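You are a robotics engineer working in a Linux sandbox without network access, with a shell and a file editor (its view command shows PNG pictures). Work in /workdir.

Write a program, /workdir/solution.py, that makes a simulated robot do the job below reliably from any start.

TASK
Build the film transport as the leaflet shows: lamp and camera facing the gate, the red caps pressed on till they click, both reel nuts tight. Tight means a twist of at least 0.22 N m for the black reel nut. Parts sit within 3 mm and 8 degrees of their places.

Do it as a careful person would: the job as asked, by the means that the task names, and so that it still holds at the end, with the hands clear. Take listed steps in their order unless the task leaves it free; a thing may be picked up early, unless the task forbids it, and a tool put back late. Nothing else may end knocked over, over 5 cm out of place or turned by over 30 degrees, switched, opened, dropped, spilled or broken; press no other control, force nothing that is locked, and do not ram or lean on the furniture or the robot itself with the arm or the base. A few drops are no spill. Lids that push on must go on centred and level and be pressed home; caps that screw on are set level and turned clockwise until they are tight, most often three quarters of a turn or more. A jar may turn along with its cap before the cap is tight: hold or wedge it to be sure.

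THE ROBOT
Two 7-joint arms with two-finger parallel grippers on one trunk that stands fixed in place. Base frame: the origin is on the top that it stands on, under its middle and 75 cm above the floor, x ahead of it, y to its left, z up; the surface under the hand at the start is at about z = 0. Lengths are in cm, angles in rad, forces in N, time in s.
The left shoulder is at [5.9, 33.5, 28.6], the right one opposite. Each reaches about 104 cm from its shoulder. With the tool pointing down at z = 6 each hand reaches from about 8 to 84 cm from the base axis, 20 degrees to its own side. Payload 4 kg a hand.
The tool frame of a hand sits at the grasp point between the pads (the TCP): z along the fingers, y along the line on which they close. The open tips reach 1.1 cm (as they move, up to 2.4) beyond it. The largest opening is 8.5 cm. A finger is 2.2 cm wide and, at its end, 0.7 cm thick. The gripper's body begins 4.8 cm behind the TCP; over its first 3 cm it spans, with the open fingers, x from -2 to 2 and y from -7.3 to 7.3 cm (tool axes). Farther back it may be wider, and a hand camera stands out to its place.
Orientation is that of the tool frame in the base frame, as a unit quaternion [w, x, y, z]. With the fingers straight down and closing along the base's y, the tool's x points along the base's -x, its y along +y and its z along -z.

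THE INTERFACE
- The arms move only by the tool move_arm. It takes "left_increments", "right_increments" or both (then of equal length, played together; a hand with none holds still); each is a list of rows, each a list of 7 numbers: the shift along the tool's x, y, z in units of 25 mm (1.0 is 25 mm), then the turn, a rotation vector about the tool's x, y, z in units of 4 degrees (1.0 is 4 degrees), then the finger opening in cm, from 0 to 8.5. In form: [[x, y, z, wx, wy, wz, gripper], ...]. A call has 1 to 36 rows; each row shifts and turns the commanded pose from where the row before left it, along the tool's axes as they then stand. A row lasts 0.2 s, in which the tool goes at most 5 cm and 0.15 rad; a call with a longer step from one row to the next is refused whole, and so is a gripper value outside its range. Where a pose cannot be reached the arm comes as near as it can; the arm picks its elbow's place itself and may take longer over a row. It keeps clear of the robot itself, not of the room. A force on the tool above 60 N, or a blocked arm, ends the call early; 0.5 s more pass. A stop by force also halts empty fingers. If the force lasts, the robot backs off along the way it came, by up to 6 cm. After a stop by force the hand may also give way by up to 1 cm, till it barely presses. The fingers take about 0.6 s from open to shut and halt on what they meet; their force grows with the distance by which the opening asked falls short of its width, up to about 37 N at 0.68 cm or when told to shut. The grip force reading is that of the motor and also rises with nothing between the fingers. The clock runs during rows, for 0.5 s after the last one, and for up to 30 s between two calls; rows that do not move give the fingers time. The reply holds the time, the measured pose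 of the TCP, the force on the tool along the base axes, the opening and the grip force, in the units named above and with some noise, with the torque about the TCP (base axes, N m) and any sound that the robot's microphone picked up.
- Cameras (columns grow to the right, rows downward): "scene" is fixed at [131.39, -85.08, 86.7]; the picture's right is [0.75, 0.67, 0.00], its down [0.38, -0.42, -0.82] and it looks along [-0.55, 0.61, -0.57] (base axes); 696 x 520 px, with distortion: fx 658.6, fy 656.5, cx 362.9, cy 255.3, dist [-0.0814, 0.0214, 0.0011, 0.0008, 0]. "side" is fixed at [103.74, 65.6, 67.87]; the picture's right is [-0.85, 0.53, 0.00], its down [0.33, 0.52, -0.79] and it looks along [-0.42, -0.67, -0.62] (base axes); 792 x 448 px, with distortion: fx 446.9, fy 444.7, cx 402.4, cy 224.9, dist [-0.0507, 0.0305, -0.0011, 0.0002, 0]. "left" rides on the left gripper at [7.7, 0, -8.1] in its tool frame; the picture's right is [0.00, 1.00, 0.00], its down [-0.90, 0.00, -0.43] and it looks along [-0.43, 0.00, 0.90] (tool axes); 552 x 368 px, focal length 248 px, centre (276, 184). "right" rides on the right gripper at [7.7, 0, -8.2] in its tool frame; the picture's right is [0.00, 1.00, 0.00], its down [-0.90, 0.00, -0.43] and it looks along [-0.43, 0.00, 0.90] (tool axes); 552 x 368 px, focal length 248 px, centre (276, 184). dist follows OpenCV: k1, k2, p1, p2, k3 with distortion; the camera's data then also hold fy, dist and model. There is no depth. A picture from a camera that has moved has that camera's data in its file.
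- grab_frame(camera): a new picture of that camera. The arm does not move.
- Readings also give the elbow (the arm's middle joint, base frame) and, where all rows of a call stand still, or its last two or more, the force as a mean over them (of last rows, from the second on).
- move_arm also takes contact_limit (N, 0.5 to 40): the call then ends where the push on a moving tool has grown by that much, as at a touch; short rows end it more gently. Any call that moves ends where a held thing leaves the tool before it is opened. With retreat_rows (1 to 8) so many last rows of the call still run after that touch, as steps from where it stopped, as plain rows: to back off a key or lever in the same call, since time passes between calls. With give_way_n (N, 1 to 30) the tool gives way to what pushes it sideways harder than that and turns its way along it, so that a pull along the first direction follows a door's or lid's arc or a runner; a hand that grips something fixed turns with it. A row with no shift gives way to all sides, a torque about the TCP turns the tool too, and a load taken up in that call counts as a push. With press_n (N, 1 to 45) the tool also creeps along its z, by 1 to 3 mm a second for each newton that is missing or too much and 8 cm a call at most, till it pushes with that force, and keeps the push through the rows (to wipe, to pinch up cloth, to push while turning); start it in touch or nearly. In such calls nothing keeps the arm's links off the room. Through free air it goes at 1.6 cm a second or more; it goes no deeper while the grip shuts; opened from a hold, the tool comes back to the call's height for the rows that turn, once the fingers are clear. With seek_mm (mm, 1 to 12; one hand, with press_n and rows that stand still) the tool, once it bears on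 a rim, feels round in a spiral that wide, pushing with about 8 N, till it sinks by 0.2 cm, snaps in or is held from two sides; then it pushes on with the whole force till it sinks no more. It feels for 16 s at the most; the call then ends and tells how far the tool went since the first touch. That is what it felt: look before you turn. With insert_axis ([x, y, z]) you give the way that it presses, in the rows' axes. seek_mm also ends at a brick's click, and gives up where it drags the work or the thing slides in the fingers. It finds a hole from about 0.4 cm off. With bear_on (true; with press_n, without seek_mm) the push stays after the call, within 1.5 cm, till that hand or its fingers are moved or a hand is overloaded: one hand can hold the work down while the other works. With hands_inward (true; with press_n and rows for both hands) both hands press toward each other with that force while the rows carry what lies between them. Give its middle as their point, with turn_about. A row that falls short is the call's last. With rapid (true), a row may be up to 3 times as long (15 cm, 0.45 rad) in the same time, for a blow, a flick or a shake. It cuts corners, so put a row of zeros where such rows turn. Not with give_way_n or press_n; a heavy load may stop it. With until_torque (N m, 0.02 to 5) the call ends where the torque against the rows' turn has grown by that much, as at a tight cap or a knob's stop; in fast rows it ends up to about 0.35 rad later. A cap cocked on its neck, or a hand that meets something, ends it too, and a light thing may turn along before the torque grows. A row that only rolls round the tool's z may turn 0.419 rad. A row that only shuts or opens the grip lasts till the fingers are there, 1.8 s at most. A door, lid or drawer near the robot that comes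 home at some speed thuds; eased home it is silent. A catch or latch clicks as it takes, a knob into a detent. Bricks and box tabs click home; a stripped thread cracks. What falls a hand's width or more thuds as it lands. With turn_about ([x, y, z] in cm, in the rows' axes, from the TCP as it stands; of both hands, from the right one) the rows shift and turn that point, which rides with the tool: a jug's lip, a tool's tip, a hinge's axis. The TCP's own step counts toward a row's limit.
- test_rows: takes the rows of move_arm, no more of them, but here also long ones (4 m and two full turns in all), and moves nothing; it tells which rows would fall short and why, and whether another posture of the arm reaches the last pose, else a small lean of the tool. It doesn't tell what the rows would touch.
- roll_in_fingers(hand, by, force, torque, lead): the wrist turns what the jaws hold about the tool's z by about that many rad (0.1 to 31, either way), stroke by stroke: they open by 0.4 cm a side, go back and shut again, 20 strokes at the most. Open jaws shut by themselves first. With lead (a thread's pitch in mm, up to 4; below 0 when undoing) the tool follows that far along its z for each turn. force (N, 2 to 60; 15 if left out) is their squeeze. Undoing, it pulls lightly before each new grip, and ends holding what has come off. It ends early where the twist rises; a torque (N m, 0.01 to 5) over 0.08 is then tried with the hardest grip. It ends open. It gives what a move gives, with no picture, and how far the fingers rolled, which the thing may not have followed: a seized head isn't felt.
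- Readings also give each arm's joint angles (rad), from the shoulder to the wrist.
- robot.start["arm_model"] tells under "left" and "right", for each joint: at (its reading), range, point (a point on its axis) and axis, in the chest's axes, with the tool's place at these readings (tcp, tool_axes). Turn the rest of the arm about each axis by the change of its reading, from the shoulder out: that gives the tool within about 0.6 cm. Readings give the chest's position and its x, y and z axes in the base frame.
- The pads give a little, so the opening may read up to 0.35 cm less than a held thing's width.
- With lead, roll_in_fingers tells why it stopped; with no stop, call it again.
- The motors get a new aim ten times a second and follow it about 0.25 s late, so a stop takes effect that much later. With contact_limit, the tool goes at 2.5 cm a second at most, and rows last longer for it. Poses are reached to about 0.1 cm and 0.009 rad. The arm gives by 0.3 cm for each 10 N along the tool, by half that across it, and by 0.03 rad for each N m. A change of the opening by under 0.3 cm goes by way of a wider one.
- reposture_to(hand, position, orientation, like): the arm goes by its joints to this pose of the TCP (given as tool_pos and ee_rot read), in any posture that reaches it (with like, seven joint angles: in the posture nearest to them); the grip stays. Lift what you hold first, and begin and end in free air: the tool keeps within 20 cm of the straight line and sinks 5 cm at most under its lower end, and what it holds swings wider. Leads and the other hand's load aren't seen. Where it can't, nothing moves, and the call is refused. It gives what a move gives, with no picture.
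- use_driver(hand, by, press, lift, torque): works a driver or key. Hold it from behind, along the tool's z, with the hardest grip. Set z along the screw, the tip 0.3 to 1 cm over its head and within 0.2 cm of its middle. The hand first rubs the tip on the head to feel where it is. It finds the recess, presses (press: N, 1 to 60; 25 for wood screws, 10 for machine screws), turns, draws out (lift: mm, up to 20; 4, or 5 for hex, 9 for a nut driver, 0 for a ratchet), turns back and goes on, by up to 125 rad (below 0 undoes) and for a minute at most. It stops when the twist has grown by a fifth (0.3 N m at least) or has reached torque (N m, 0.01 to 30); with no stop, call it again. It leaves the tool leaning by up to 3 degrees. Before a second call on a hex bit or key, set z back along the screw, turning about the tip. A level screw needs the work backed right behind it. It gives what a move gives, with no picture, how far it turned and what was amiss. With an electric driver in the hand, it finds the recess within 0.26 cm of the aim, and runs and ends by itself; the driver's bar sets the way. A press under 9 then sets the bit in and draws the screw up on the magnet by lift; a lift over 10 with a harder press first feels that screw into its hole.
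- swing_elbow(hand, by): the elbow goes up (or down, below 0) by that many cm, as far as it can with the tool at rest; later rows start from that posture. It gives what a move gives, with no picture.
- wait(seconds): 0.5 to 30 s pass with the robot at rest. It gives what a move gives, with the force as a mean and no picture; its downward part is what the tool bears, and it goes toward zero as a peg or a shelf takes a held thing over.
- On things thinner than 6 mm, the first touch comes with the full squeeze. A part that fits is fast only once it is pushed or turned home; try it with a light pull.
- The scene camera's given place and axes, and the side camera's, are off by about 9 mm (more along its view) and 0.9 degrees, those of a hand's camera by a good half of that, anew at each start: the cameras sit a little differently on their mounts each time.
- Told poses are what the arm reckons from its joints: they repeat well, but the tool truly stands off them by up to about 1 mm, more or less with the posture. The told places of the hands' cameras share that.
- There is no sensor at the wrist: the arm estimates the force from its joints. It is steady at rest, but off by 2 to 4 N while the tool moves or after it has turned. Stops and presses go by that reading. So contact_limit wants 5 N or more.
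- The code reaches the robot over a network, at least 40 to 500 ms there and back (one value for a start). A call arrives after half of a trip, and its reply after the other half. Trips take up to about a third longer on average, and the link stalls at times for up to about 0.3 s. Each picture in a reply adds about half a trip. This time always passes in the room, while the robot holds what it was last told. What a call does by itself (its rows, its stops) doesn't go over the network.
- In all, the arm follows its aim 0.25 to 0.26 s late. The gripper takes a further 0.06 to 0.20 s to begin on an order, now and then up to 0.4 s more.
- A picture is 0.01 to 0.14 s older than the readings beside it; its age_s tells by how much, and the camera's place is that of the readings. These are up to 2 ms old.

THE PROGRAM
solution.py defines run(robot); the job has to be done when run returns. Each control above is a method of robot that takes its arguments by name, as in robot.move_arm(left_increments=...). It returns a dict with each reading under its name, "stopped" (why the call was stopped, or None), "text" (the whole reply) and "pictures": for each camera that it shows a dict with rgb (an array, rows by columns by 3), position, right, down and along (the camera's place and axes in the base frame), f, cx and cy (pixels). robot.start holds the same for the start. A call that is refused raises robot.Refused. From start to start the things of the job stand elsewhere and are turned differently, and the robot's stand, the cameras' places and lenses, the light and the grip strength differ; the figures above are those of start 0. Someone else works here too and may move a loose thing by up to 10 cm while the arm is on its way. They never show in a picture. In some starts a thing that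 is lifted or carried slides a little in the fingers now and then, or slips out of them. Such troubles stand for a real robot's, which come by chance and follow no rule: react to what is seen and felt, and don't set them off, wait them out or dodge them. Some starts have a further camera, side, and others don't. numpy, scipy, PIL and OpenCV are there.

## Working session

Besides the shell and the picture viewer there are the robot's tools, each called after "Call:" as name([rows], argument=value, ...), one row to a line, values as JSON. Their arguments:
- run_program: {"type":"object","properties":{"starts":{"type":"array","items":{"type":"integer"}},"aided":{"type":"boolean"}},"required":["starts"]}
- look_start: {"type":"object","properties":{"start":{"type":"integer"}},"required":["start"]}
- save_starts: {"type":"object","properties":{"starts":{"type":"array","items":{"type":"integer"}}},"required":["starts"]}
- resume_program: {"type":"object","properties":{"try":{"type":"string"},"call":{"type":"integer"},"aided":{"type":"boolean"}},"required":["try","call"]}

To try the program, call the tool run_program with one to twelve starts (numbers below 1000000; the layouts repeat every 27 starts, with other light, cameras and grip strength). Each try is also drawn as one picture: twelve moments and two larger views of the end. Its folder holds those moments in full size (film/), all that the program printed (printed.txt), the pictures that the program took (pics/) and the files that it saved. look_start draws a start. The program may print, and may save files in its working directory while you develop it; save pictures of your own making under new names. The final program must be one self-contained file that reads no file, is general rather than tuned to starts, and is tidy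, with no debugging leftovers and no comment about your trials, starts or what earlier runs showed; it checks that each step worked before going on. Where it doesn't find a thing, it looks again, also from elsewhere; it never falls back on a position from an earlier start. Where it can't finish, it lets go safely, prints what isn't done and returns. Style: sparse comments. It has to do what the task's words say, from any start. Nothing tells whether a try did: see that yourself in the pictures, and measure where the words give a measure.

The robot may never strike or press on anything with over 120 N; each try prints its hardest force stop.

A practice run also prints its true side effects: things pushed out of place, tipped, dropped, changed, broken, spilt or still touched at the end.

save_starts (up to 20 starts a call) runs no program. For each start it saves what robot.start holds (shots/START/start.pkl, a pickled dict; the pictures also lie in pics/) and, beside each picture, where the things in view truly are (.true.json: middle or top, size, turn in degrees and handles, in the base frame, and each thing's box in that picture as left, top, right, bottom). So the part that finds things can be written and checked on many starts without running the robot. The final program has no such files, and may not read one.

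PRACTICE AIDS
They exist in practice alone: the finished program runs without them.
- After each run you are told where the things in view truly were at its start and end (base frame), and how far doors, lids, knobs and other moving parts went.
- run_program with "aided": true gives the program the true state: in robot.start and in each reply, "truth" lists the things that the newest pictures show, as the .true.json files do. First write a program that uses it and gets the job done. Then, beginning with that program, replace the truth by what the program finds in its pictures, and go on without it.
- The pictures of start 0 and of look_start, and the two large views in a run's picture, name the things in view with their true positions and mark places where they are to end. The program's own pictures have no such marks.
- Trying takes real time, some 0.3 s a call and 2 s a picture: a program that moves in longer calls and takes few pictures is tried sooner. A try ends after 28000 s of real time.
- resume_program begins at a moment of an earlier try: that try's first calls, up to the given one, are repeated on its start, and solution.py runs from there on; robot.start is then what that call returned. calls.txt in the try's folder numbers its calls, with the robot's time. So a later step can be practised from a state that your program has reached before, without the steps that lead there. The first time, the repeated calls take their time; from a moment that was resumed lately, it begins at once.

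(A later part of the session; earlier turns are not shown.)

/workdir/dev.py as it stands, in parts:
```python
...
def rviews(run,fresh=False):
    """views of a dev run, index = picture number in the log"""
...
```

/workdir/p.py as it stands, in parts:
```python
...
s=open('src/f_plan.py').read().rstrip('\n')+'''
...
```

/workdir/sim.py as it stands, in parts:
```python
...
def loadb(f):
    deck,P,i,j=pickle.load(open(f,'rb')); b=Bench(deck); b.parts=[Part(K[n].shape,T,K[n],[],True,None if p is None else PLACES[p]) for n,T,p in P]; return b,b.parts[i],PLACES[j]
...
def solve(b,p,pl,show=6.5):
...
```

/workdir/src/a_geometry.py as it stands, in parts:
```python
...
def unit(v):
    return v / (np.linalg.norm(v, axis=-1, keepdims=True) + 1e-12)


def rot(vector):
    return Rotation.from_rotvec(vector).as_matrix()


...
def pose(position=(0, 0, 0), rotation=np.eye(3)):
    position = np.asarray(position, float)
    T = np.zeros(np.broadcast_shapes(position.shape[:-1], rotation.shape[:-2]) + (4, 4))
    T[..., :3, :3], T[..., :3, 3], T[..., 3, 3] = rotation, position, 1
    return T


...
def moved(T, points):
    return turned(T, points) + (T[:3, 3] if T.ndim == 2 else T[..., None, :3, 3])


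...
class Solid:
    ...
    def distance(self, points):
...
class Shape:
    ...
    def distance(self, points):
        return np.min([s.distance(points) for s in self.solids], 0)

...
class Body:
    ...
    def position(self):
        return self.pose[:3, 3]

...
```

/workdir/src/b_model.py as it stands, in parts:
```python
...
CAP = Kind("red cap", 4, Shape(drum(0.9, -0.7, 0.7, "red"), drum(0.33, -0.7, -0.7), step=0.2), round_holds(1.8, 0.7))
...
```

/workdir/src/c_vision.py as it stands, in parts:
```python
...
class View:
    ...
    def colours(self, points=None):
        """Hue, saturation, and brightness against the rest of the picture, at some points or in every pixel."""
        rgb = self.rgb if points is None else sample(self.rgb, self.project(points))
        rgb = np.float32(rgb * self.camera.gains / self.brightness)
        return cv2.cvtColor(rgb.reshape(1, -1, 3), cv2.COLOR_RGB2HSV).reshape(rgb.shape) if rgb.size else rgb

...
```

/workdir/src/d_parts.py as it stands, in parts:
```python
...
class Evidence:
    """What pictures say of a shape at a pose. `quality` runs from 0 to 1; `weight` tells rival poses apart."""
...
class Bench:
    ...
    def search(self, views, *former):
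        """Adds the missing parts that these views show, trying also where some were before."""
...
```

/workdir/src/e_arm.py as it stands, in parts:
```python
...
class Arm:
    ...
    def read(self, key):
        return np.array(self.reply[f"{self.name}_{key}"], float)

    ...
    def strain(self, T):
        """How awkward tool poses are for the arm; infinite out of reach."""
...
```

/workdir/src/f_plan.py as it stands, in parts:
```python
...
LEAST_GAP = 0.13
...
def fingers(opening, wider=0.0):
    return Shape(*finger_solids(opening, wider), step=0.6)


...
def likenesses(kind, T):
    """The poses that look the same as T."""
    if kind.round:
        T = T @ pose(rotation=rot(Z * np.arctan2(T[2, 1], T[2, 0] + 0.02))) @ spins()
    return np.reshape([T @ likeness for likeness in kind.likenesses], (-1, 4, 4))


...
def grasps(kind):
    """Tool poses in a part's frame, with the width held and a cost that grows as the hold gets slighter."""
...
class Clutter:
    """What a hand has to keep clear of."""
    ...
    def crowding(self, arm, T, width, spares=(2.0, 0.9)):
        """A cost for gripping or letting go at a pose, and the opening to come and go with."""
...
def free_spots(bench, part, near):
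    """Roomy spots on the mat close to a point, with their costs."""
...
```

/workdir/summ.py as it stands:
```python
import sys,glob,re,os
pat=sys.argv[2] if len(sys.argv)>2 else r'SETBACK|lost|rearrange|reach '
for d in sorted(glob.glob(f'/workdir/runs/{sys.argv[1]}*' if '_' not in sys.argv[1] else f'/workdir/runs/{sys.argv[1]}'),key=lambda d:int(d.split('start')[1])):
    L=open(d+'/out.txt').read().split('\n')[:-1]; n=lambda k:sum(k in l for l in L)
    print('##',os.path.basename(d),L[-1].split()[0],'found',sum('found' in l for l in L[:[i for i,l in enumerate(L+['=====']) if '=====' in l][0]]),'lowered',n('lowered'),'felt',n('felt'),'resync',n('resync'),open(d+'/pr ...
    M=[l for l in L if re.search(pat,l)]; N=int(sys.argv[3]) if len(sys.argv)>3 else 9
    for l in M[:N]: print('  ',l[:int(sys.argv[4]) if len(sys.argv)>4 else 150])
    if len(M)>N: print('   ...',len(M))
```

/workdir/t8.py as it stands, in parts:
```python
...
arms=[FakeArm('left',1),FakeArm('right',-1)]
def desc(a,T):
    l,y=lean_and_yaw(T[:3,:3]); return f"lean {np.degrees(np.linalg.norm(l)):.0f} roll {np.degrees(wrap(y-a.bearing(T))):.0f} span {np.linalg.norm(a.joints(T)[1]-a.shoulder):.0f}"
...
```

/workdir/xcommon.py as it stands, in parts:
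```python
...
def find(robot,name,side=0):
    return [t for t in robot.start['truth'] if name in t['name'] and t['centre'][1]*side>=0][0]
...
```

View /workdir/v/a.png

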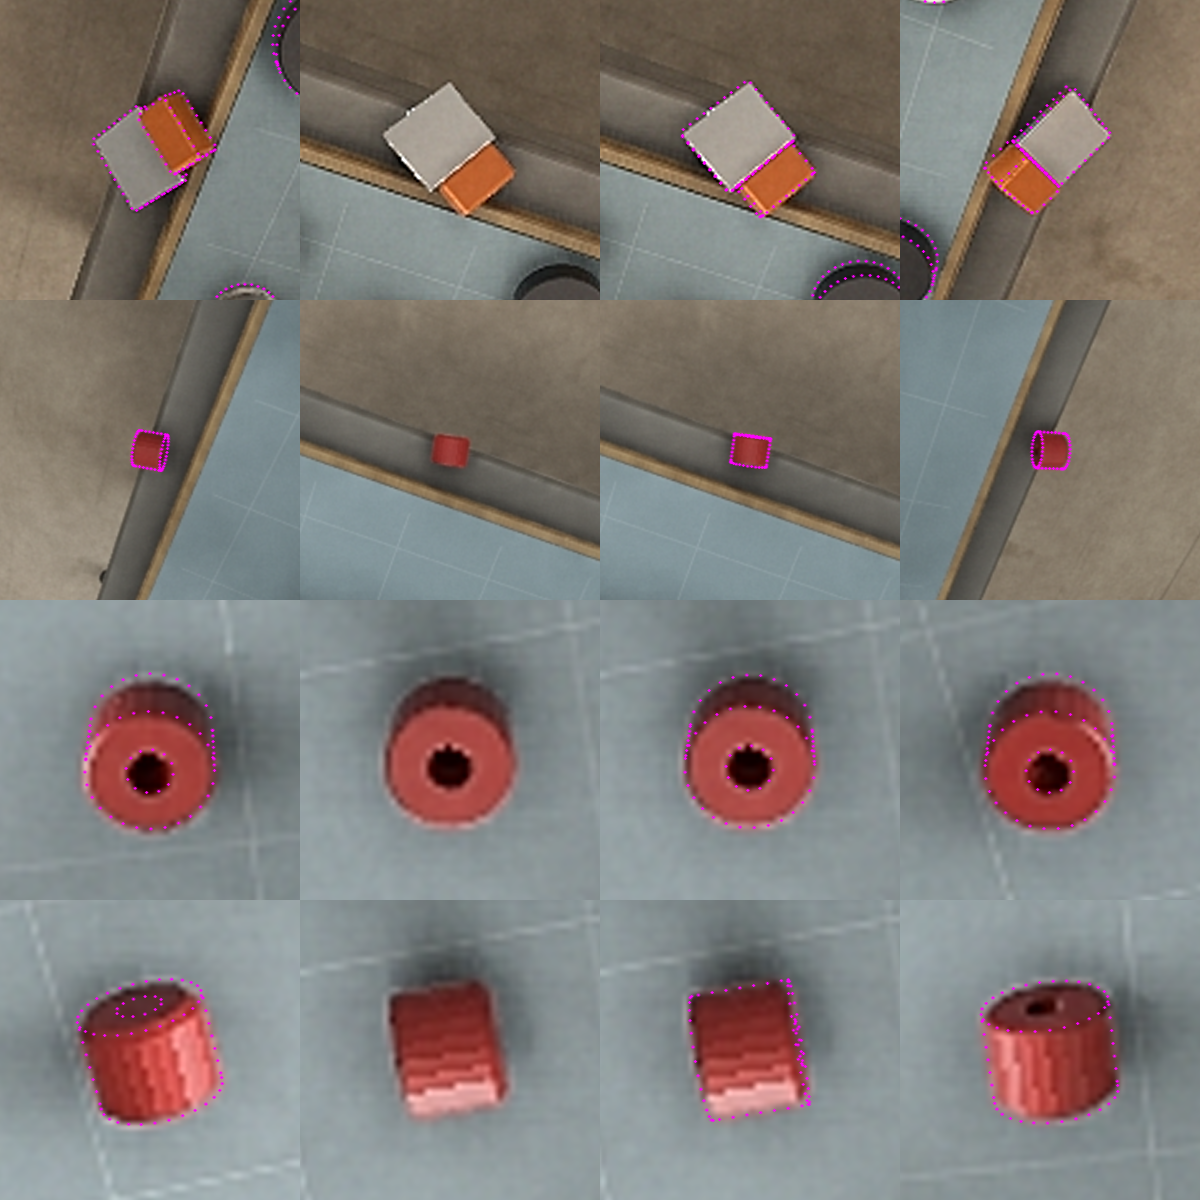

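```bash
cd /workdir && cat > t12.py <<'E'
from sim import *
lim=dict(reaches=lambda a,T:True)
def why(f):
    b,p,pl=loadb(f); G,W,C=grasps(p.kind); cl=Clutter(b,p); print(f,len(G)); print(p.pose.round(2))
    for arm in arms:
        L=likenesses(p.kind,p.pose); T=(L[:,None]@G[None]).reshape(-1,4,4); w=np.tile(W,len(L)); c=np.tile(C,len(L))
        k=T[:,2,2]<-.54; T,w,c=T[k],w[k],c[k]; s=arm.strain(T); k=np.isfinite(s); T,w,c,s=T[k],w[k],c[k],s[k]
        g=np.array([cl.ground.distance(moved(t,fingers(x,.9).skin)).min() for t,x in zip(T,w)])
        k=g>LEAST_GAP; cr=np.array([cl.crowding(arm,t,x)[0] for t,x in zip(T[k][:300],w[k][:300])])
        print(arm.name,'reach',len(T),'best ground',g.max(initial=-9),'ground ok',k.sum(),'free',np.isfinite(cr).sum())
    near = np.array([min(p.position[0], 54), 26 * np.sign(p.position[1] - b.deck[1, 3]) + b.deck[1, 3], 0])
    print(free_spots(b,p,near)); h,o=solve(b,p,pl); print(h,*o,sep='\n')
for f in sys.argv[1:]: why(f)
E
python3 t12.py runs/013_start125/dbg/bench106.pkl runs/013_start129/dbg/bench033.pkl; grep -n "reach" runs/013_start125/all.txt | tail -3 | cut -c1-250;  grep -n "p3[0-9]\]\|p4[0-7]\]" runs/013_start121/out.txt | cut -c1-170 | head -50
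```

```text
runs/013_start125/dbg/bench106.pkl 909
[[ 0.21 -0.   -0.98 77.54]
 [-0.98  0.   -0.21 -8.96]
 [ 0.    1.   -0.    0.9 ]
 [ 0.    0.    0.    1.  ]]
left reach 647 best ground 0.4027751585894894 ground ok 14 free 1
right reach 1114 best ground 0.4965347658221786 ground ok 42 free 18
[(array([ 63.311, -37.25 ,   1.6  ]), np.float64(0.9460551176696956)), (array([ 47.975, -33.259,   1.6  ]), np.float64(0.9479424789794949)), (array([ 63.307, -29.25 ,   1.6  ]), np.float64(0.960649644972449)), (array([ 69.059, -33.247,   1.6  ]), np.float64(1.2647439846131858)), (array([ 53.722, -27.256,   1.6  ]), np.float64(1.6687665907755456))]
  red cap on the right [77.5 -9.   0.9] tilt 90 2s
STUCK
runs/013_start129/dbg/bench033.pkl 2384
[[  0.73   0.51  -0.45  67.03]
 [ -0.54   0.03  -0.84 -10.95]
 [ -0.41   0.86   0.3    0.85]
 [  0.     0.     0.     1.  ]]
left reach 0 best ground -9.0 ground ok 0 free 0
right reach 376 best ground 0.1284902933371097 ground ok 0 free 0
[(array([ 53.334, -28.055,   1.6  ]), np.float64(0.16629052541842193)), (array([ 47.58 , -30.045,   1.6  ]), np.float64(0.5576258017637249)), (array([ 47.591, -24.045,   1.6  ]), np.float64(1.479784310133419)), (array([ 59.091, -24.065,   1.6  ]), np.float64(2.111418580845842)), (array([ 39.924, -24.032,   1.6  ]), np.float64(2.138332221951122))]
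  pressure plate [ 67.  -10.9   0.8] tilt 73 3s
STUCK
654:[743|17m|p97] reach right [ 61.1 -15.01 10.08] [ 0. 0. -1.] every row is in reach
680:[770|17m|p100] reach right [74.55 -2.78 4.22] [ 0.22 0.13 -0.97] every row is in reach
681:[770|17m|p100] reach right [62.96 4.21 10.25] [ 0.22 0.13 -0.97] every row is in reach
32:[161|5m|p30] deck [-0.02 0. -0.03] 161 1.0 161 1.0
33:[161|5m|p30] fitted? 0.4 0.23 0.96
34:[161|5m|p30] ===== pressure plate
35:[177|6m|p33] found pressure plate [58.75 31.48 1.35] 101 0.86
36:[177|6m|p33] rearrange brass spacer [53.84 23.95 1.6 ] [-0. -0. -1.]
37:[186|6m|p34] pick left brass spacer [63.41 30.78 1.6 ] cost 1.7 lean [0. 0.] err [-0.09 0.08 0. ] 0 0
38:[192|6m|p34] gripped 1.59 1.6
39:[194|6m|p34] SETBACK the left arm stopped: stopped in row 5 (left hand): the held thing left the tool; the commanded pose is now the measured one
40:[197|6m|p34] ===== pressure plate
41:[208|6m|p37] found brass spacer [63.37 30.87 1.6 ] 0 0.9
42:[208|7m|p37] rearrange brass spacer [53.84 23.95 1.6 ] [0. 0. 1.]
43:[217|7m|p38] pick left brass spacer [63.4 30.85 1.6 ] cost 2.2 lean [0. 0.] err [-0.1 0.05 -0. ] 0 0
44:[223|7m|p38] gripped 1.48 1.6
45:[226|7m|p38] SETBACK the left arm stopped: stopped in row 1 (left hand): the held thing left the tool; the commanded pose is now the measured one
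46:[229|7m|p38] ===== pressure plate
47:[240|7m|p41] found brass spacer [64.34 32.93 0.78] 90 0.78
48:[240|7m|p41] nudge pressure plate [61.78 32.46 2.65] [-3.25 0. 0. ]
49:[254|7m|p41] ===== pressure plate
50:[266|7m|p44] found pressure plate [55.76 31.15 1.2 ] 106 0.85
51:[266|7m|p44] nudge pressure plate [52.08 32.33 2.63] [ 2.25 -0. 0. ]
52:[287|8m|p44] ===== pressure plate
53:[290|8m|p44] resync [ 0.02 -0.05 -0.17 0. 0. -0. ]
54:[299|8m|p47] found pressure plate [56.86 31.01 1.23] 109 0.91
55:[299|8m|p47] rearrange pressure plate [51.93 25.95 1.57] [0. 0.98 0.17]
```

```bash
cd /workdir && cat > t13.py <<'E'
from sim import *
b,p,pl=loadb('runs/013_start125/dbg/bench106.pkl'); G,W,C=grasps(p.kind); cl=Clutter(b,p); arm=arms[1]
L=likenesses(p.kind,p.pose); T=(L[:,None]@G[None]).reshape(-1,4,4); w=np.tile(W,len(L)); c=np.tile(C,len(L))
k=T[:,2,2]<-.54; T,w,c=T[k],w[k],c[k]; s=arm.strain(T); k=np.isfinite(s); T,w,c,s=T[k],w[k],c[k],s[k]
for t,x,cc,ss in zip(T,w,c,s):
    g=cl.ground.distance(moved(t,fingers(x,.9).skin)).min()
    if g>.13 and np.isfinite(cl.crowding(arm,t,x)[0]): print(desc(arm,t),x,round(cc,1),round(ss,1),round(g,2),cl.crowding(arm,t,x))
E
python3 t13.py; grep "p38\]" runs/013_start121/all.txt | cut -c1-200 | head -12;  python3 summ.py 013_start121 'nudge|rearr|SETB|found brass' 40 | tail -22
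```

```text
lean 15 roll -7 span 67 1.8 1.5 1.5 0.18 (np.float64(0.5733911853855256), np.float64(3.8))
lean 15 roll -7 span 67 1.8 1.3 1.7 0.38 (np.float64(0.0), np.float64(3.8))
lean 15 roll -7 span 67 1.8 0.6 1.7 0.26 (np.float64(0.010843961626959183), np.float64(3.8))
lean 15 roll -7 span 68 1.8 1.8 1.8 0.5 (np.float64(0.0), np.float64(3.8))
lean 15 roll -7 span 68 1.8 1.2 1.8 0.38 (np.float64(0.0), np.float64(3.8))
lean 15 roll -7 span 68 1.8 0.8 1.8 0.26 (np.float64(0.039303806913644955), np.float64(3.8))
lean 23 roll -7 span 63 1.8 1.8 1.2 0.37 (np.float64(0.0), np.float64(3.8))
lean 23 roll -7 span 63 1.8 1.2 1.2 0.25 (np.float64(0.05817213892588195), np.float64(3.8))
lean 23 roll -7 span 64 1.8 1.8 1.2 0.42 (np.float64(0.0), np.float64(3.8))
lean 23 roll -7 span 64 1.8 1.3 1.2 0.31 (np.float64(0.0), np.float64(3.8))
lean 23 roll -7 span 64 1.8 0.9 1.2 0.19 (np.float64(0.4498257522899933), np.float64(3.8))
lean 30 roll -7 span 59 1.8 1.7 1.9 0.24 (np.float64(0.1196538482852505), np.float64(3.8))
lean 30 roll -7 span 60 1.8 1.8 1.9 0.36 (np.float64(0.0), np.float64(3.8))
lean 30 roll -7 span 60 1.8 1.4 1.9 0.25 (np.float64(0.06302374397983831), np.float64(3.8))
lean 30 roll -7 span 60 1.8 0.9 1.9 0.14 (np.float64(0.7845652183730649), np.float64(3.8))
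lean 38 roll -7 span 56 1.8 2.1 3.4 0.4 (np.float64(0.4275257405850641), np.float64(3.8))
lean 38 roll -7 span 56 1.8 1.7 3.4 0.3 (np.float64(0.4275257405850641), np.float64(3.8))
lean 38 roll -7 span 56 1.8 1.4 3.4 0.2 (np.float64(0.8043273831325608), np.float64(3.8))
[217|7m|p38] follow green roller [ 0.03 0.04 -0. ] 0.89 0.74
[217|7m|p38] follow white roller [-0.06 -0.12 0. ] 0.74 0.44
[217|7m|p38] follow pressure plate [ 0. -0.01 -0. ] 0.57 0.94
[217|7m|p38] follow brass spacer [ 0.03 -0.02 -0. ] 0.87 0.7
[217|7m|p38] pick left brass spacer [63.4 30.85 1.6 ] cost 2.2 lean [0. 0.] err [-0.1 0.05 -0. ] 0 0
[218|7m|p38] move_arm l {'left_increments': 1} [63.78 31.07 12.22] F [-0.6 -0.2 -0.8] w 3.64 J [ 0.2 0.8 0.3 1.3 -0.3 1.1 -0.4] 
[222|7m|p38] move_arm l {'left_increments': 17, 'contact_limit': 7} [63.84 31.07 3.86] F [ 0.4 -0.3 1.7] w 3.64 J [ 0.2 0.9 0.3 1.3 -0.3 0.9 -0.4] 
[223|7m|p38] move_arm l {'left_increments': 1} [63.84 31.07 3.84] F [0.7 0.2 1.6] w 1.48 J [ 0.2 0.9 0.3 1.3 -0.3 0.9 -0.4] 
[223|7m|p38] gripped 1.48 1.6
[225|7m|p38] move_arm l {'left_increments': 5} [63.74 31.05 13.23] F [ 0.4 -0.6 0.6] w 0.0 J [ 0.2 0.8 0.3 1.3 -0.2 1.1 -0.4] 
[226|7m|p38] move_arm l {'left_increments': 5} [63.77 31.02 13.26] F [ 0.2 -1.3 0.7] w 0.0 J [ 0.2 0.8 0.3 1.3 -0.2 1.1 -0.4] stopped in row 1 (left hand): the held thing left the tool; the commanded 
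[226|7m|p38] SETBACK the left arm stopped: stopped in row 1 (left hand): the held thing left the tool; the commanded pose is now the measured one
   [448|10m|p64] nudge brass spacer [62.62 34.59 2.69] [ 1.59 -1.59 0. ]
   [474|11m|p67] found brass spacer [65.49 31.81 0.78] 90 0.81
   [474|11m|p67] nudge brass spacer [67.63 33.11 2.69] [-2.17 -0.58 0. ]
   [500|11m|p70] found brass spacer [64.12 31.97 0.8 ] 90 0.7
   [500|11m|p70] nudge brass spacer [66.16 33.24 2.69] [-2.17 -0.58 0. ]
   [531|11m|p73] found brass spacer [63.24 32.23 0.78] 90 0.78
   [531|12m|p73] nudge brass spacer [61.1 33.53 2.69] [ 2.17 -0.58 0. ]
   [556|12m|p76] found brass spacer [64.73 31.83 0.78] 90 0.78
   [556|12m|p76] nudge brass spacer [66.77 33.1 2.69] [-2.17 -0.58 0. ]
   [581|12m|p79] found brass spacer [63.86 32.12 0.78] 90 0.76
   [581|12m|p79] nudge brass spacer [65.9 33.39 2.69] [-2.17 -0.58 0. ]
   [613|13m|p82] found brass spacer [62.85 32.34 0.8 ] 90 0.75
   [613|13m|p82] nudge brass spacer [60.78 33.54 2.69] [ 1.95 -1.13 0. ]
   [639|13m|p85] found brass spacer [76.06 13.88 1.6 ] 0 0.7
   [660|13m|p91] found brass spacer [64.53 31.77 0.87] 52 0.5
   [671|14m|p94] found brass spacer [76.06 13.69 1.5 ] 15 0.67
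   [693|14m|p100] found brass spacer [64.52 31.88 0.7 ] 44 0.53
   [704|14m|p103] found brass spacer [64.4 31.9 0.8] 90 0.68
   [704|14m|p103] SETBACK no brass spacer is to be seen
   [706|14m|p103] nudge brass spacer [66.44 33.17 2.69] [-2.17 -0.58 0. ]
   [731|15m|p106] found brass spacer [62.73 31.86 0.5 ] 0 0.87
   [1162|24m|p154] rearrange reel nut [ 53.72 -29.85 1.8 ] [0. 0. 1.]
```

```bash
cd /workdir && cat > st3.py <<'E'
import re,glob,sys,numpy as np,collections
R=[]
for d in sorted(glob.glob(f'runs/{sys.argv[1]}_*')):
    L=open(d+'/all.txt').read().split('\n')
    for i,l in enumerate(L):
        m=re.search(r'\] pick (\w+) (.*?) \[(.*?)\] cost (\S+) lean \[(.*?)\]',l)
        if not m: continue
        j=i+1
        while j<len(L) and '=====' not in L[j]: j+=1
        seg=L[i:j]; g=[k for k,x in enumerate(seg) if '] gripped' in x]
        if not g: continue
        w,w0=map(float,seg[g[0]].split()[-2:]); t=np.array(re.search(r'\} \[(.*?)\]',seg[g[0]-1]).group(1).split(),float); p=np.array(m.group(3).split(),float)
        lean=np.array(m.group(5).split(),float)
        if any('did not get' in x for x in seg): continue
        slip=any('SETBACK' in x and ('left the tool' in x or 'slipped' in x) for x in seg)
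        n=[k for k,x in enumerate(seg) if re.search(r' w 0\.0\d? ',x) or 'left the tool' in x]
        R.append((d[5:],l.split()[0],m.group(2),lean[0],round(np.linalg.norm((t-p)[:2]),2),round(t[2]-p[2],2),round(w-w0,2),slip,n and seg[n[0]].split(' ',1)[1][:45]+seg[n[0]][seg[n[0]].find('stopped'):][:18]))
for r in R:
    if r[7]: print(*r)
C=collections.defaultdict(list)
for r in R:
    if r[3]<3: C[r[2],r[4]>.3].append(r)
for k,v in sorted(C.items()): print(k,len(v),'slips',sum(r[7] for r in v),'dw',np.percentile([r[6] for r in v],[0,50,100]).round(2),'dz',np.percentile([r[5] for r in v],[0,50,100]).round(2))
print(len(R))
E
python3 st3.py '01[123]'
```

```text
011_start4 [122|4m|p25] film gate 7.5 0.16 1.79 -0.01 True move_arm r {'right_increments': 5} [ 69.82 -1stopped in row 5 (
011_start4 [175|5m|p32] film gate 15.0 0.49 1.89 0.01 True move_arm r {'right_increments': 11} [ 60.3 -2stopped in row 8 (
012_start13 [201|5m|p31] pressure plate 18.11 1.01 2.12 0.0 True move_arm l {'left_increments': 20} [54.02 26.stopped in row 20 
012_start13 [256|6m|p38] pressure plate 50.0 2.95 2.18 0.02 True move_arm l {'left_increments': 36} [55.35 10.stopped in row 20 
012_start25 [760|19m|p100] reel platter 0.0 0.02 2.1 -0.03 True move_arm l {'left_increments': 5} [43.61 22.0stopped in row 5 (
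012_start6 [254|6m|p42] camera 5.39 0.07 1.92 0.0 True move_arm l {'left_increments': 6} [72.92 33.4stopped in row 6 (
013_start116 [594|13m|p72] sprocket 15.0 0.62 1.96 0.0 True move_arm r {'right_increments': 7} [71.17 -1.stopped in row 2 (
013_start116 [940|20m|p106] blue core 0.0 0.03 1.96 0.02 True move_arm r {'right_increments': 5} [ 58.53 -2stopped in row 5 (
013_start121 [186|6m|p34] brass spacer 0.0 0.44 2.25 -0.01 True move_arm l {'left_increments': 5} [63.8 30.88stopped in row 5 (
013_start121 [217|7m|p38] brass spacer 0.0 0.49 2.24 -0.12 True move_arm l {'left_increments': 5} [63.74 31.0 
013_start125 [161|4m|p31] pressure plate 12.5 0.17 2.29 -0.04 True move_arm r {'right_increments': 5} [ 75.14 -1stopped in row 5 (
013_start125 [587|13m|p78] red cap 1.15 0.04 2.14 0.0 True move_arm l {'left_increments': 28} [61.29 15.d
013_start127 [392|11m|p51] brass spacer 22.5 0.57 2.34 -0.11 True move_arm l {'left_increments': 8} [ 64.6 -12.stopped in row 7 (
013_start127 [447|12m|p58] brass spacer 22.5 0.55 2.36 -0.11 True move_arm l {'left_increments': 5} [72.72 2.99stopped in row 5 (
013_start128 [473|11m|p60] sprocket 15.0 0.57 1.81 -0.02 True move_arm r {'right_increments': 5} [ 74.9 -18stopped in row 5 (
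('blue core', np.False_) 16 slips 1 dw [-0.1  -0.04  0.05] dz [1.8  1.91 2.03]
('brass spacer', np.False_) 19 slips 0 dw [-0.13 -0.04  0.  ] dz [2.31 2.41 2.44]
('brass spacer', np.True_) 5 slips 2 dw [-0.12 -0.12  0.  ] dz [2.24 2.44 2.49]
('camera', np.False_) 14 slips 0 dw [-0.01  0.    0.03] dz [1.72 1.85 1.96]
('film gate', np.False_) 20 slips 0 dw [-0.01  0.    0.01] dz [1.6  1.74 2.31]
('green roller', np.False_) 2 slips 0 dw [-0.05 -0.04 -0.03] dz [1.6  1.69 1.78]
('lamp house', np.False_) 12 slips 0 dw [-0.01  0.    0.01] dz [1.76 1.88 1.96]
('pressure plate', np.False_) 5 slips 0 dw [0.02 0.02 0.03] dz [3.3  3.39 3.54]
('pressure plate', np.True_) 19 slips 0 dw [-0.04  0.01  0.04] dz [2.28 2.75 2.84]
('red cap', np.False_) 44 slips 1 dw [-0.08 -0.02  0.02] dz [2.04 2.22 2.36]
('red cap', np.True_) 2 slips 0 dw [-0.03 -0.01  0.01] dz [2.11 2.22 2.33]
('reel nut', np.False_) 38 slips 0 dw [-0.08 -0.01  0.05] dz [1.9  2.04 2.24]
('reel nut', np.True_) 1 slips 0 dw [-0.07 -0.07 -0.07] dz [2.12 2.12 2.12]
('reel platter', np.False_) 32 slips 1 dw [-0.08 -0.    0.01] dz [1.93 2.04 2.16]
('sprocket', np.False_) 6 slips 0 dw [-0.04  0.01  0.04] dz [1.45 1.69 1.74]
('white roller', np.False_) 34 slips 0 dw [-0.07  0.02  0.07] dz [1.59 1.76 1.86]
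('yellow core', np.False_) 5 slips 0 dw [-0.09 -0.05  0.04] dz [1.84 1.91 2.02]
555
```

```bash
cd /workdir && cat > t13.py <<'E'
from sim import *
import re
for d in sorted(glob.glob('runs/01[23]_*')):
    V=None
    for f in sorted(glob.glob(d+'/dbg/bench*.pkl')):
        b,p,pl=loadb(f)
        if p.kind is not CAP or abs(p.pose[2,2])>.9 and p.pose[2,2]>0: continue
        k=int(f[-7:-4])
        if 'start125' in d and k>110: continue
        if V is None: V,_,_=rviews(d[5:])
        vs=[V[i] for i in (k-2,k-1,k)]; out=[]
        for T in (p.pose,p.pose@pose(rotation=rot(X*np.pi))):
            e=Evidence(vs,CAP.shape,T); r=[]
            for v in vs:
                facing=-unit(v.eye-T[:3,3])@T[:3,2]
                if facing>.05:
                    ring=CAP.shape.solids[0].ring(.4)
                    a=v.colours(moved(T,ring*.12-.7*Z))[:,2].mean(); c=np.median(v.colours(moved(T,ring*.62-.7*Z))[:,2]); r.append(f'{facing:.2f}:{a/c:.2f}')
            out.append(f'{e.weight:6.1f} {r}')
        print(d[9:],k,p.position.round(1),p.pose[:3,2].round(1),*out)
E
python3 t13.py; cat src/c_vision.py | sed -n 1,125p
```

```text
start111 80 [72.4 12.8  0.9] [ 1.  -0.2  0. ]   84.9 ['0.12:1.20']   69.0 ['0.28:1.00']
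start111 85 [52.3 20.2  2. ] [0.6 0.8 0. ]   44.3 ['0.42:0.60']   38.2 ['0.38:1.02', '0.16:0.99']
start119 72 [77.4 15.4  0.9] [-1.   0.1  0. ]   82.4 ['0.07:1.08']   73.2 ['0.32:0.94', '0.18:0.78']
start119 77 [55.8 24.   1.8] [-0.  0. -1.]   82.4 ['0.91:0.18', '0.94:0.17', '0.91:0.28']   74.0 []
start119 82 [55.8 24.3  2. ] [0. 1. 0.]   53.3 ['0.40:0.99', '0.08:0.95']   50.3 ['0.41:0.51']
start119 87 [55.9 24.3  1.8] [-0.  0. -1.]   86.5 ['0.91:0.21', '0.94:0.15', '0.91:0.22']   76.9 []
start119 92 [55.9 24.3  2. ] [-0.  1.  0.]   52.1 ['0.40:0.99', '0.09:1.00']   50.3 ['0.41:0.48']
start119 97 [56.  24.3  1.8] [-0.  0. -1.]   81.2 ['0.91:0.17', '0.94:0.17', '0.91:0.30']   73.7 []
start119 102 [55.8 24.3  2. ] [0. 1. 0.]   55.7 ['0.42:1.04', '0.08:0.99']   54.1 ['0.40:0.36']
start119 107 [55.8 24.   1.8] [ 0. -0. -1.]   88.5 ['0.91:0.16', '0.94:0.15', '0.91:0.23']   79.4 []
start119 112 [56.  24.4  2. ] [0. 1. 0.]   52.7 ['0.41:0.98', '0.08:1.01']   51.0 ['0.41:0.56']
start119 117 [56.  24.4  1.8] [-0.  0. -1.]   86.1 ['0.91:0.20', '0.94:0.17', '0.91:0.24']   76.5 []
start119 122 [56.1 24.1  2. ] [0. 1. 0.]   52.2 ['0.41:1.02', '0.08:1.03']   51.0 ['0.41:0.53']
start119 127 [55.9 24.1  1.8] [-0.  0. -1.]   84.7 ['0.91:0.19', '0.94:0.17', '0.91:0.24']   76.5 []
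start119 132 [56.1 24.1  2. ] [0. 1. 0.]   52.4 ['0.41:0.97', '0.08:0.99']   50.8 ['0.40:0.69']
start119 137 [55.9 24.2  1.8] [-0.  0. -1.]   85.1 ['0.91:0.27', '0.94:0.15', '0.91:0.28']   75.6 []
start119 142 [56.1 24.2  2. ] [-0. -1. -0.]   56.1 ['0.41:0.53']   55.9 ['0.41:1.00', '0.07:1.01']
start124 85 [77.4 18.2  0.9] [-1.   0.1 -0. ]   63.9 ['0.13:0.99']   56.2 ['0.26:0.93', '0.20:0.66']
start124 90 [55.7 33.8  1.8] [-0.  0. -1.]   70.0 ['0.90:0.30', '0.93:0.19', '0.91:0.27']   68.4 []
start124 95 [56. 34.  2.] [ 0. -1. -0.]   36.6 ['0.42:0.77']   32.5 ['0.44:0.96']
start125 72 [77.5  5.3  0.9] [-0.9  0.5 -0. ]   83.9 ['0.05:1.00']   80.1 ['0.21:0.91', '0.32:0.44']
start125 77 [61.3 15.2  2. ] [-0.3 -0.9 -0. ]   67.2 ['0.43:0.58']   53.8 ['0.42:1.01']
start125 84 [71.7 15.7  2. ] [ 0.5  0.9 -0. ]   62.3 ['0.43:0.60']   62.3 ['0.07:0.96', '0.39:0.98']
start125 89 [61.2 15.4  2. ] [ 0.3  1.  -0. ]   59.9 ['0.43:0.67']   53.3 ['0.43:1.04']
start125 106 [77.5 -9.   0.9] [-1.  -0.2 -0. ]   83.6 ['0.07:1.02']   77.3 ['0.19:1.13', '0.32:0.87']
start125 109 [77.5 -9.   0.9] [-1.  -0.2 -0. ]   78.4 ['0.06:0.98']   72.4 ['0.32:0.90', '0.20:0.95']
# ---------------------------------------------------------------- pictures

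def sample(image, uv):
    uv = np.asarray(uv, np.float32)
    flat = np.full((-(-uv[..., 0].size // 512) * 512 + 512, 2), -9, np.float32)
    flat[:uv[..., 0].size] = uv.reshape(-1, 2)
    values = cv2.remap(image, flat.reshape(-1, 512, 2), None, cv2.INTER_LINEAR)
    return values.reshape((-1,) + image.shape[2:])[:uv[..., 0].size].reshape(uv.shape[:-1] + image.shape[2:])


def blur(image, sigma):
    return cv2.GaussianBlur(np.asarray(image, np.float32), (0, 0), sigma)


def ramp(value, low, high):
    return np.clip((value - low) / (high - low), 0, 1)


class View:
    """A picture from a hand camera, with what its own fingers cover."""

    def __init__(self, picture, camera, opening):
        self.rgb, self.camera, self.opening = np.asarray(picture["rgb"], np.uint8), camera, opening
        self.focal, self.middle = picture["f"], np.array([picture["cx"], picture["cy"]]) - 0.5
        self.told = told_pose(picture)
        self.tool = self.told @ inverse(camera.mount)
        self.place()

    def place(self):
        self.pose = self.told @ self.camera.correction
        self.free = np.zeros(self.rgb.shape[:2], np.uint8)
        self.free[3:-3, 3:-3] = 255
        for solid in finger_solids(self.opening):
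            hull = cv2.convexHull(self.project(moved(self.tool, solid.skin(99))).astype(np.int32))
            cv2.fillConvexPoly(self.free, hull, 0)
            cv2.polylines(self.free, [hull], True, 0, 5)
        self.brightness = np.median(self.rgb.max(-1)[self.free > 0])

    @property
    def eye(self):
        return self.pose[:3, 3]

    def local(self, points):
        return (points - self.eye) @ self.pose[:3, :3]

    def project(self, points):
        q = self.local(points)
        return q[..., :2] / np.maximum(q[..., 2:], 0.1) * self.focal + self.middle

    def scale(self, point):
        """Pixels per cm at a point."""
        return self.focal / max(self.local(point)[2], 1)

    def shows(self, points, blockers=()):
        shown = sample(self.free, self.project(points)) == 255
        for body in blockers:
            shown &= ~body.hides(points, self.eye)
        return shown

    def across(self, points, tangents):
        """Where edge points appear, and the edge's normal there."""
        uv = self.project(points)
        t = unit(self.project(points + 0.01 * tangents) - uv)
        return uv, np.stack([t[..., 1], -t[..., 0]], -1)

    def pull(self, points, normals):
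        """How a point's shift along a normal in the picture depends on its shift in the room."""
        q = self.local(points)
        g = np.c_[normals, -np.sum(normals * q[:, :2], 1) / q[:, 2]] * self.focal / q[:, 2:]
        return g @ self.pose[:3, :3].T

    def edge_strength(self, uv, normals):
        gx, gy, level = (sample(image, uv) for image in slopes(self))
        nx, ny = normals[..., :1], normals[..., 1:]
        return (np.linalg.norm(gx * nx + gy * ny, axis=-1) - np.linalg.norm(gx * ny - gy * nx, axis=-1)) / (5 + level)

    def colours(self, points=None):
        """Hue, saturation, and brightness against the rest of the picture, at some points or in every pixel."""
        rgb = self.rgb if points is None else sample(self.rgb, self.project(points))
        rgb = np.float32(rgb * self.camera.gains / self.brightness)
        return cv2.cvtColor(rgb.reshape(1, -1, 3), cv2.COLOR_RGB2HSV).reshape(rgb.shape) if rgb.size else rgb

    def line_strength(self, uv, normals):
        return sample(red_lines(self), uv)


def told_pose(picture):
    u, _, vt = np.linalg.svd(np.c_[picture["right"], picture["down"], picture["along"]])
    return pose(picture["position"], u @ vt)


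@lru_cache(8)
def slopes(view):
    image = blur(view.rgb, 0.6)
    level = 0.07 * blur(image.max(-1), 2)
    return cv2.Sobel(image, -1, 1, 0, scale=1 / 8), cv2.Sobel(image, -1, 0, 1, scale=1 / 8), level


@lru_cache(8)
def edge_field(view):
    """Per pixel, an edge's direction as the cosine and sine of twice its angle, and its clearness."""
    gx, gy, level = slopes(view)
    xx, yy, xy = (np.einsum("ijk,ijk->ij", a, b) for a, b in ((gx, gx), (gy, gy), (gx, gy)))
    clearness = ramp(np.sqrt(xx + yy) / (5 + level), 0.25, 1) * (view.free > 0)
    return np.dstack([xx - yy, 2 * xy, xx + yy]) * (clearness / (xx + yy + 1e-6))[..., None]


@lru_cache(8)
def red_lines(view):
    red, green = view.rgb[..., 0] + 5.0, view.rgb[..., 1] + 5.0
    redness = np.log(red / green)
    return blur((blur(green, 1.9) - blur(green, 0.8)) / 5 * ramp(blur(redness, 1) - blur(redness, 4), 0.01, 0.03), 0.5)


def nearest_peaks(strength, uv, normals, reach):
    """Looks along each normal for the feature: its offset in pixels and how clear it is, from 0 to 1."""
    offsets = np.arange(-np.ceil(2 * reach) - 1, np.ceil(2 * reach) + 2) / 2
    r = strength(uv[:, None] + offsets[:, None] * normals[:, None], normals[:, None])
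    before, here, after = r[:, :-2], r[:, 1:-1], r[:, 2:]
    peak = np.where((here >= before) & (here > after), np.maximum(here, 0), 0)
    pick = np.arange(len(uv)), np.argmax(np.sqrt(peak) * np.exp(-(offsets[1:-1] / reach) ** 2), 1)
    bend = np.minimum(before[pick] - 2 * here[pick] + after[pick], -1e-6)
    fine = np.clip(0.25 * (before[pick] - after[pick]) / bend, -0.25, 0.25)
    return offsets[1:-1][pick[1]] + fine, ramp(peak[pick], 0.2, 1)
```

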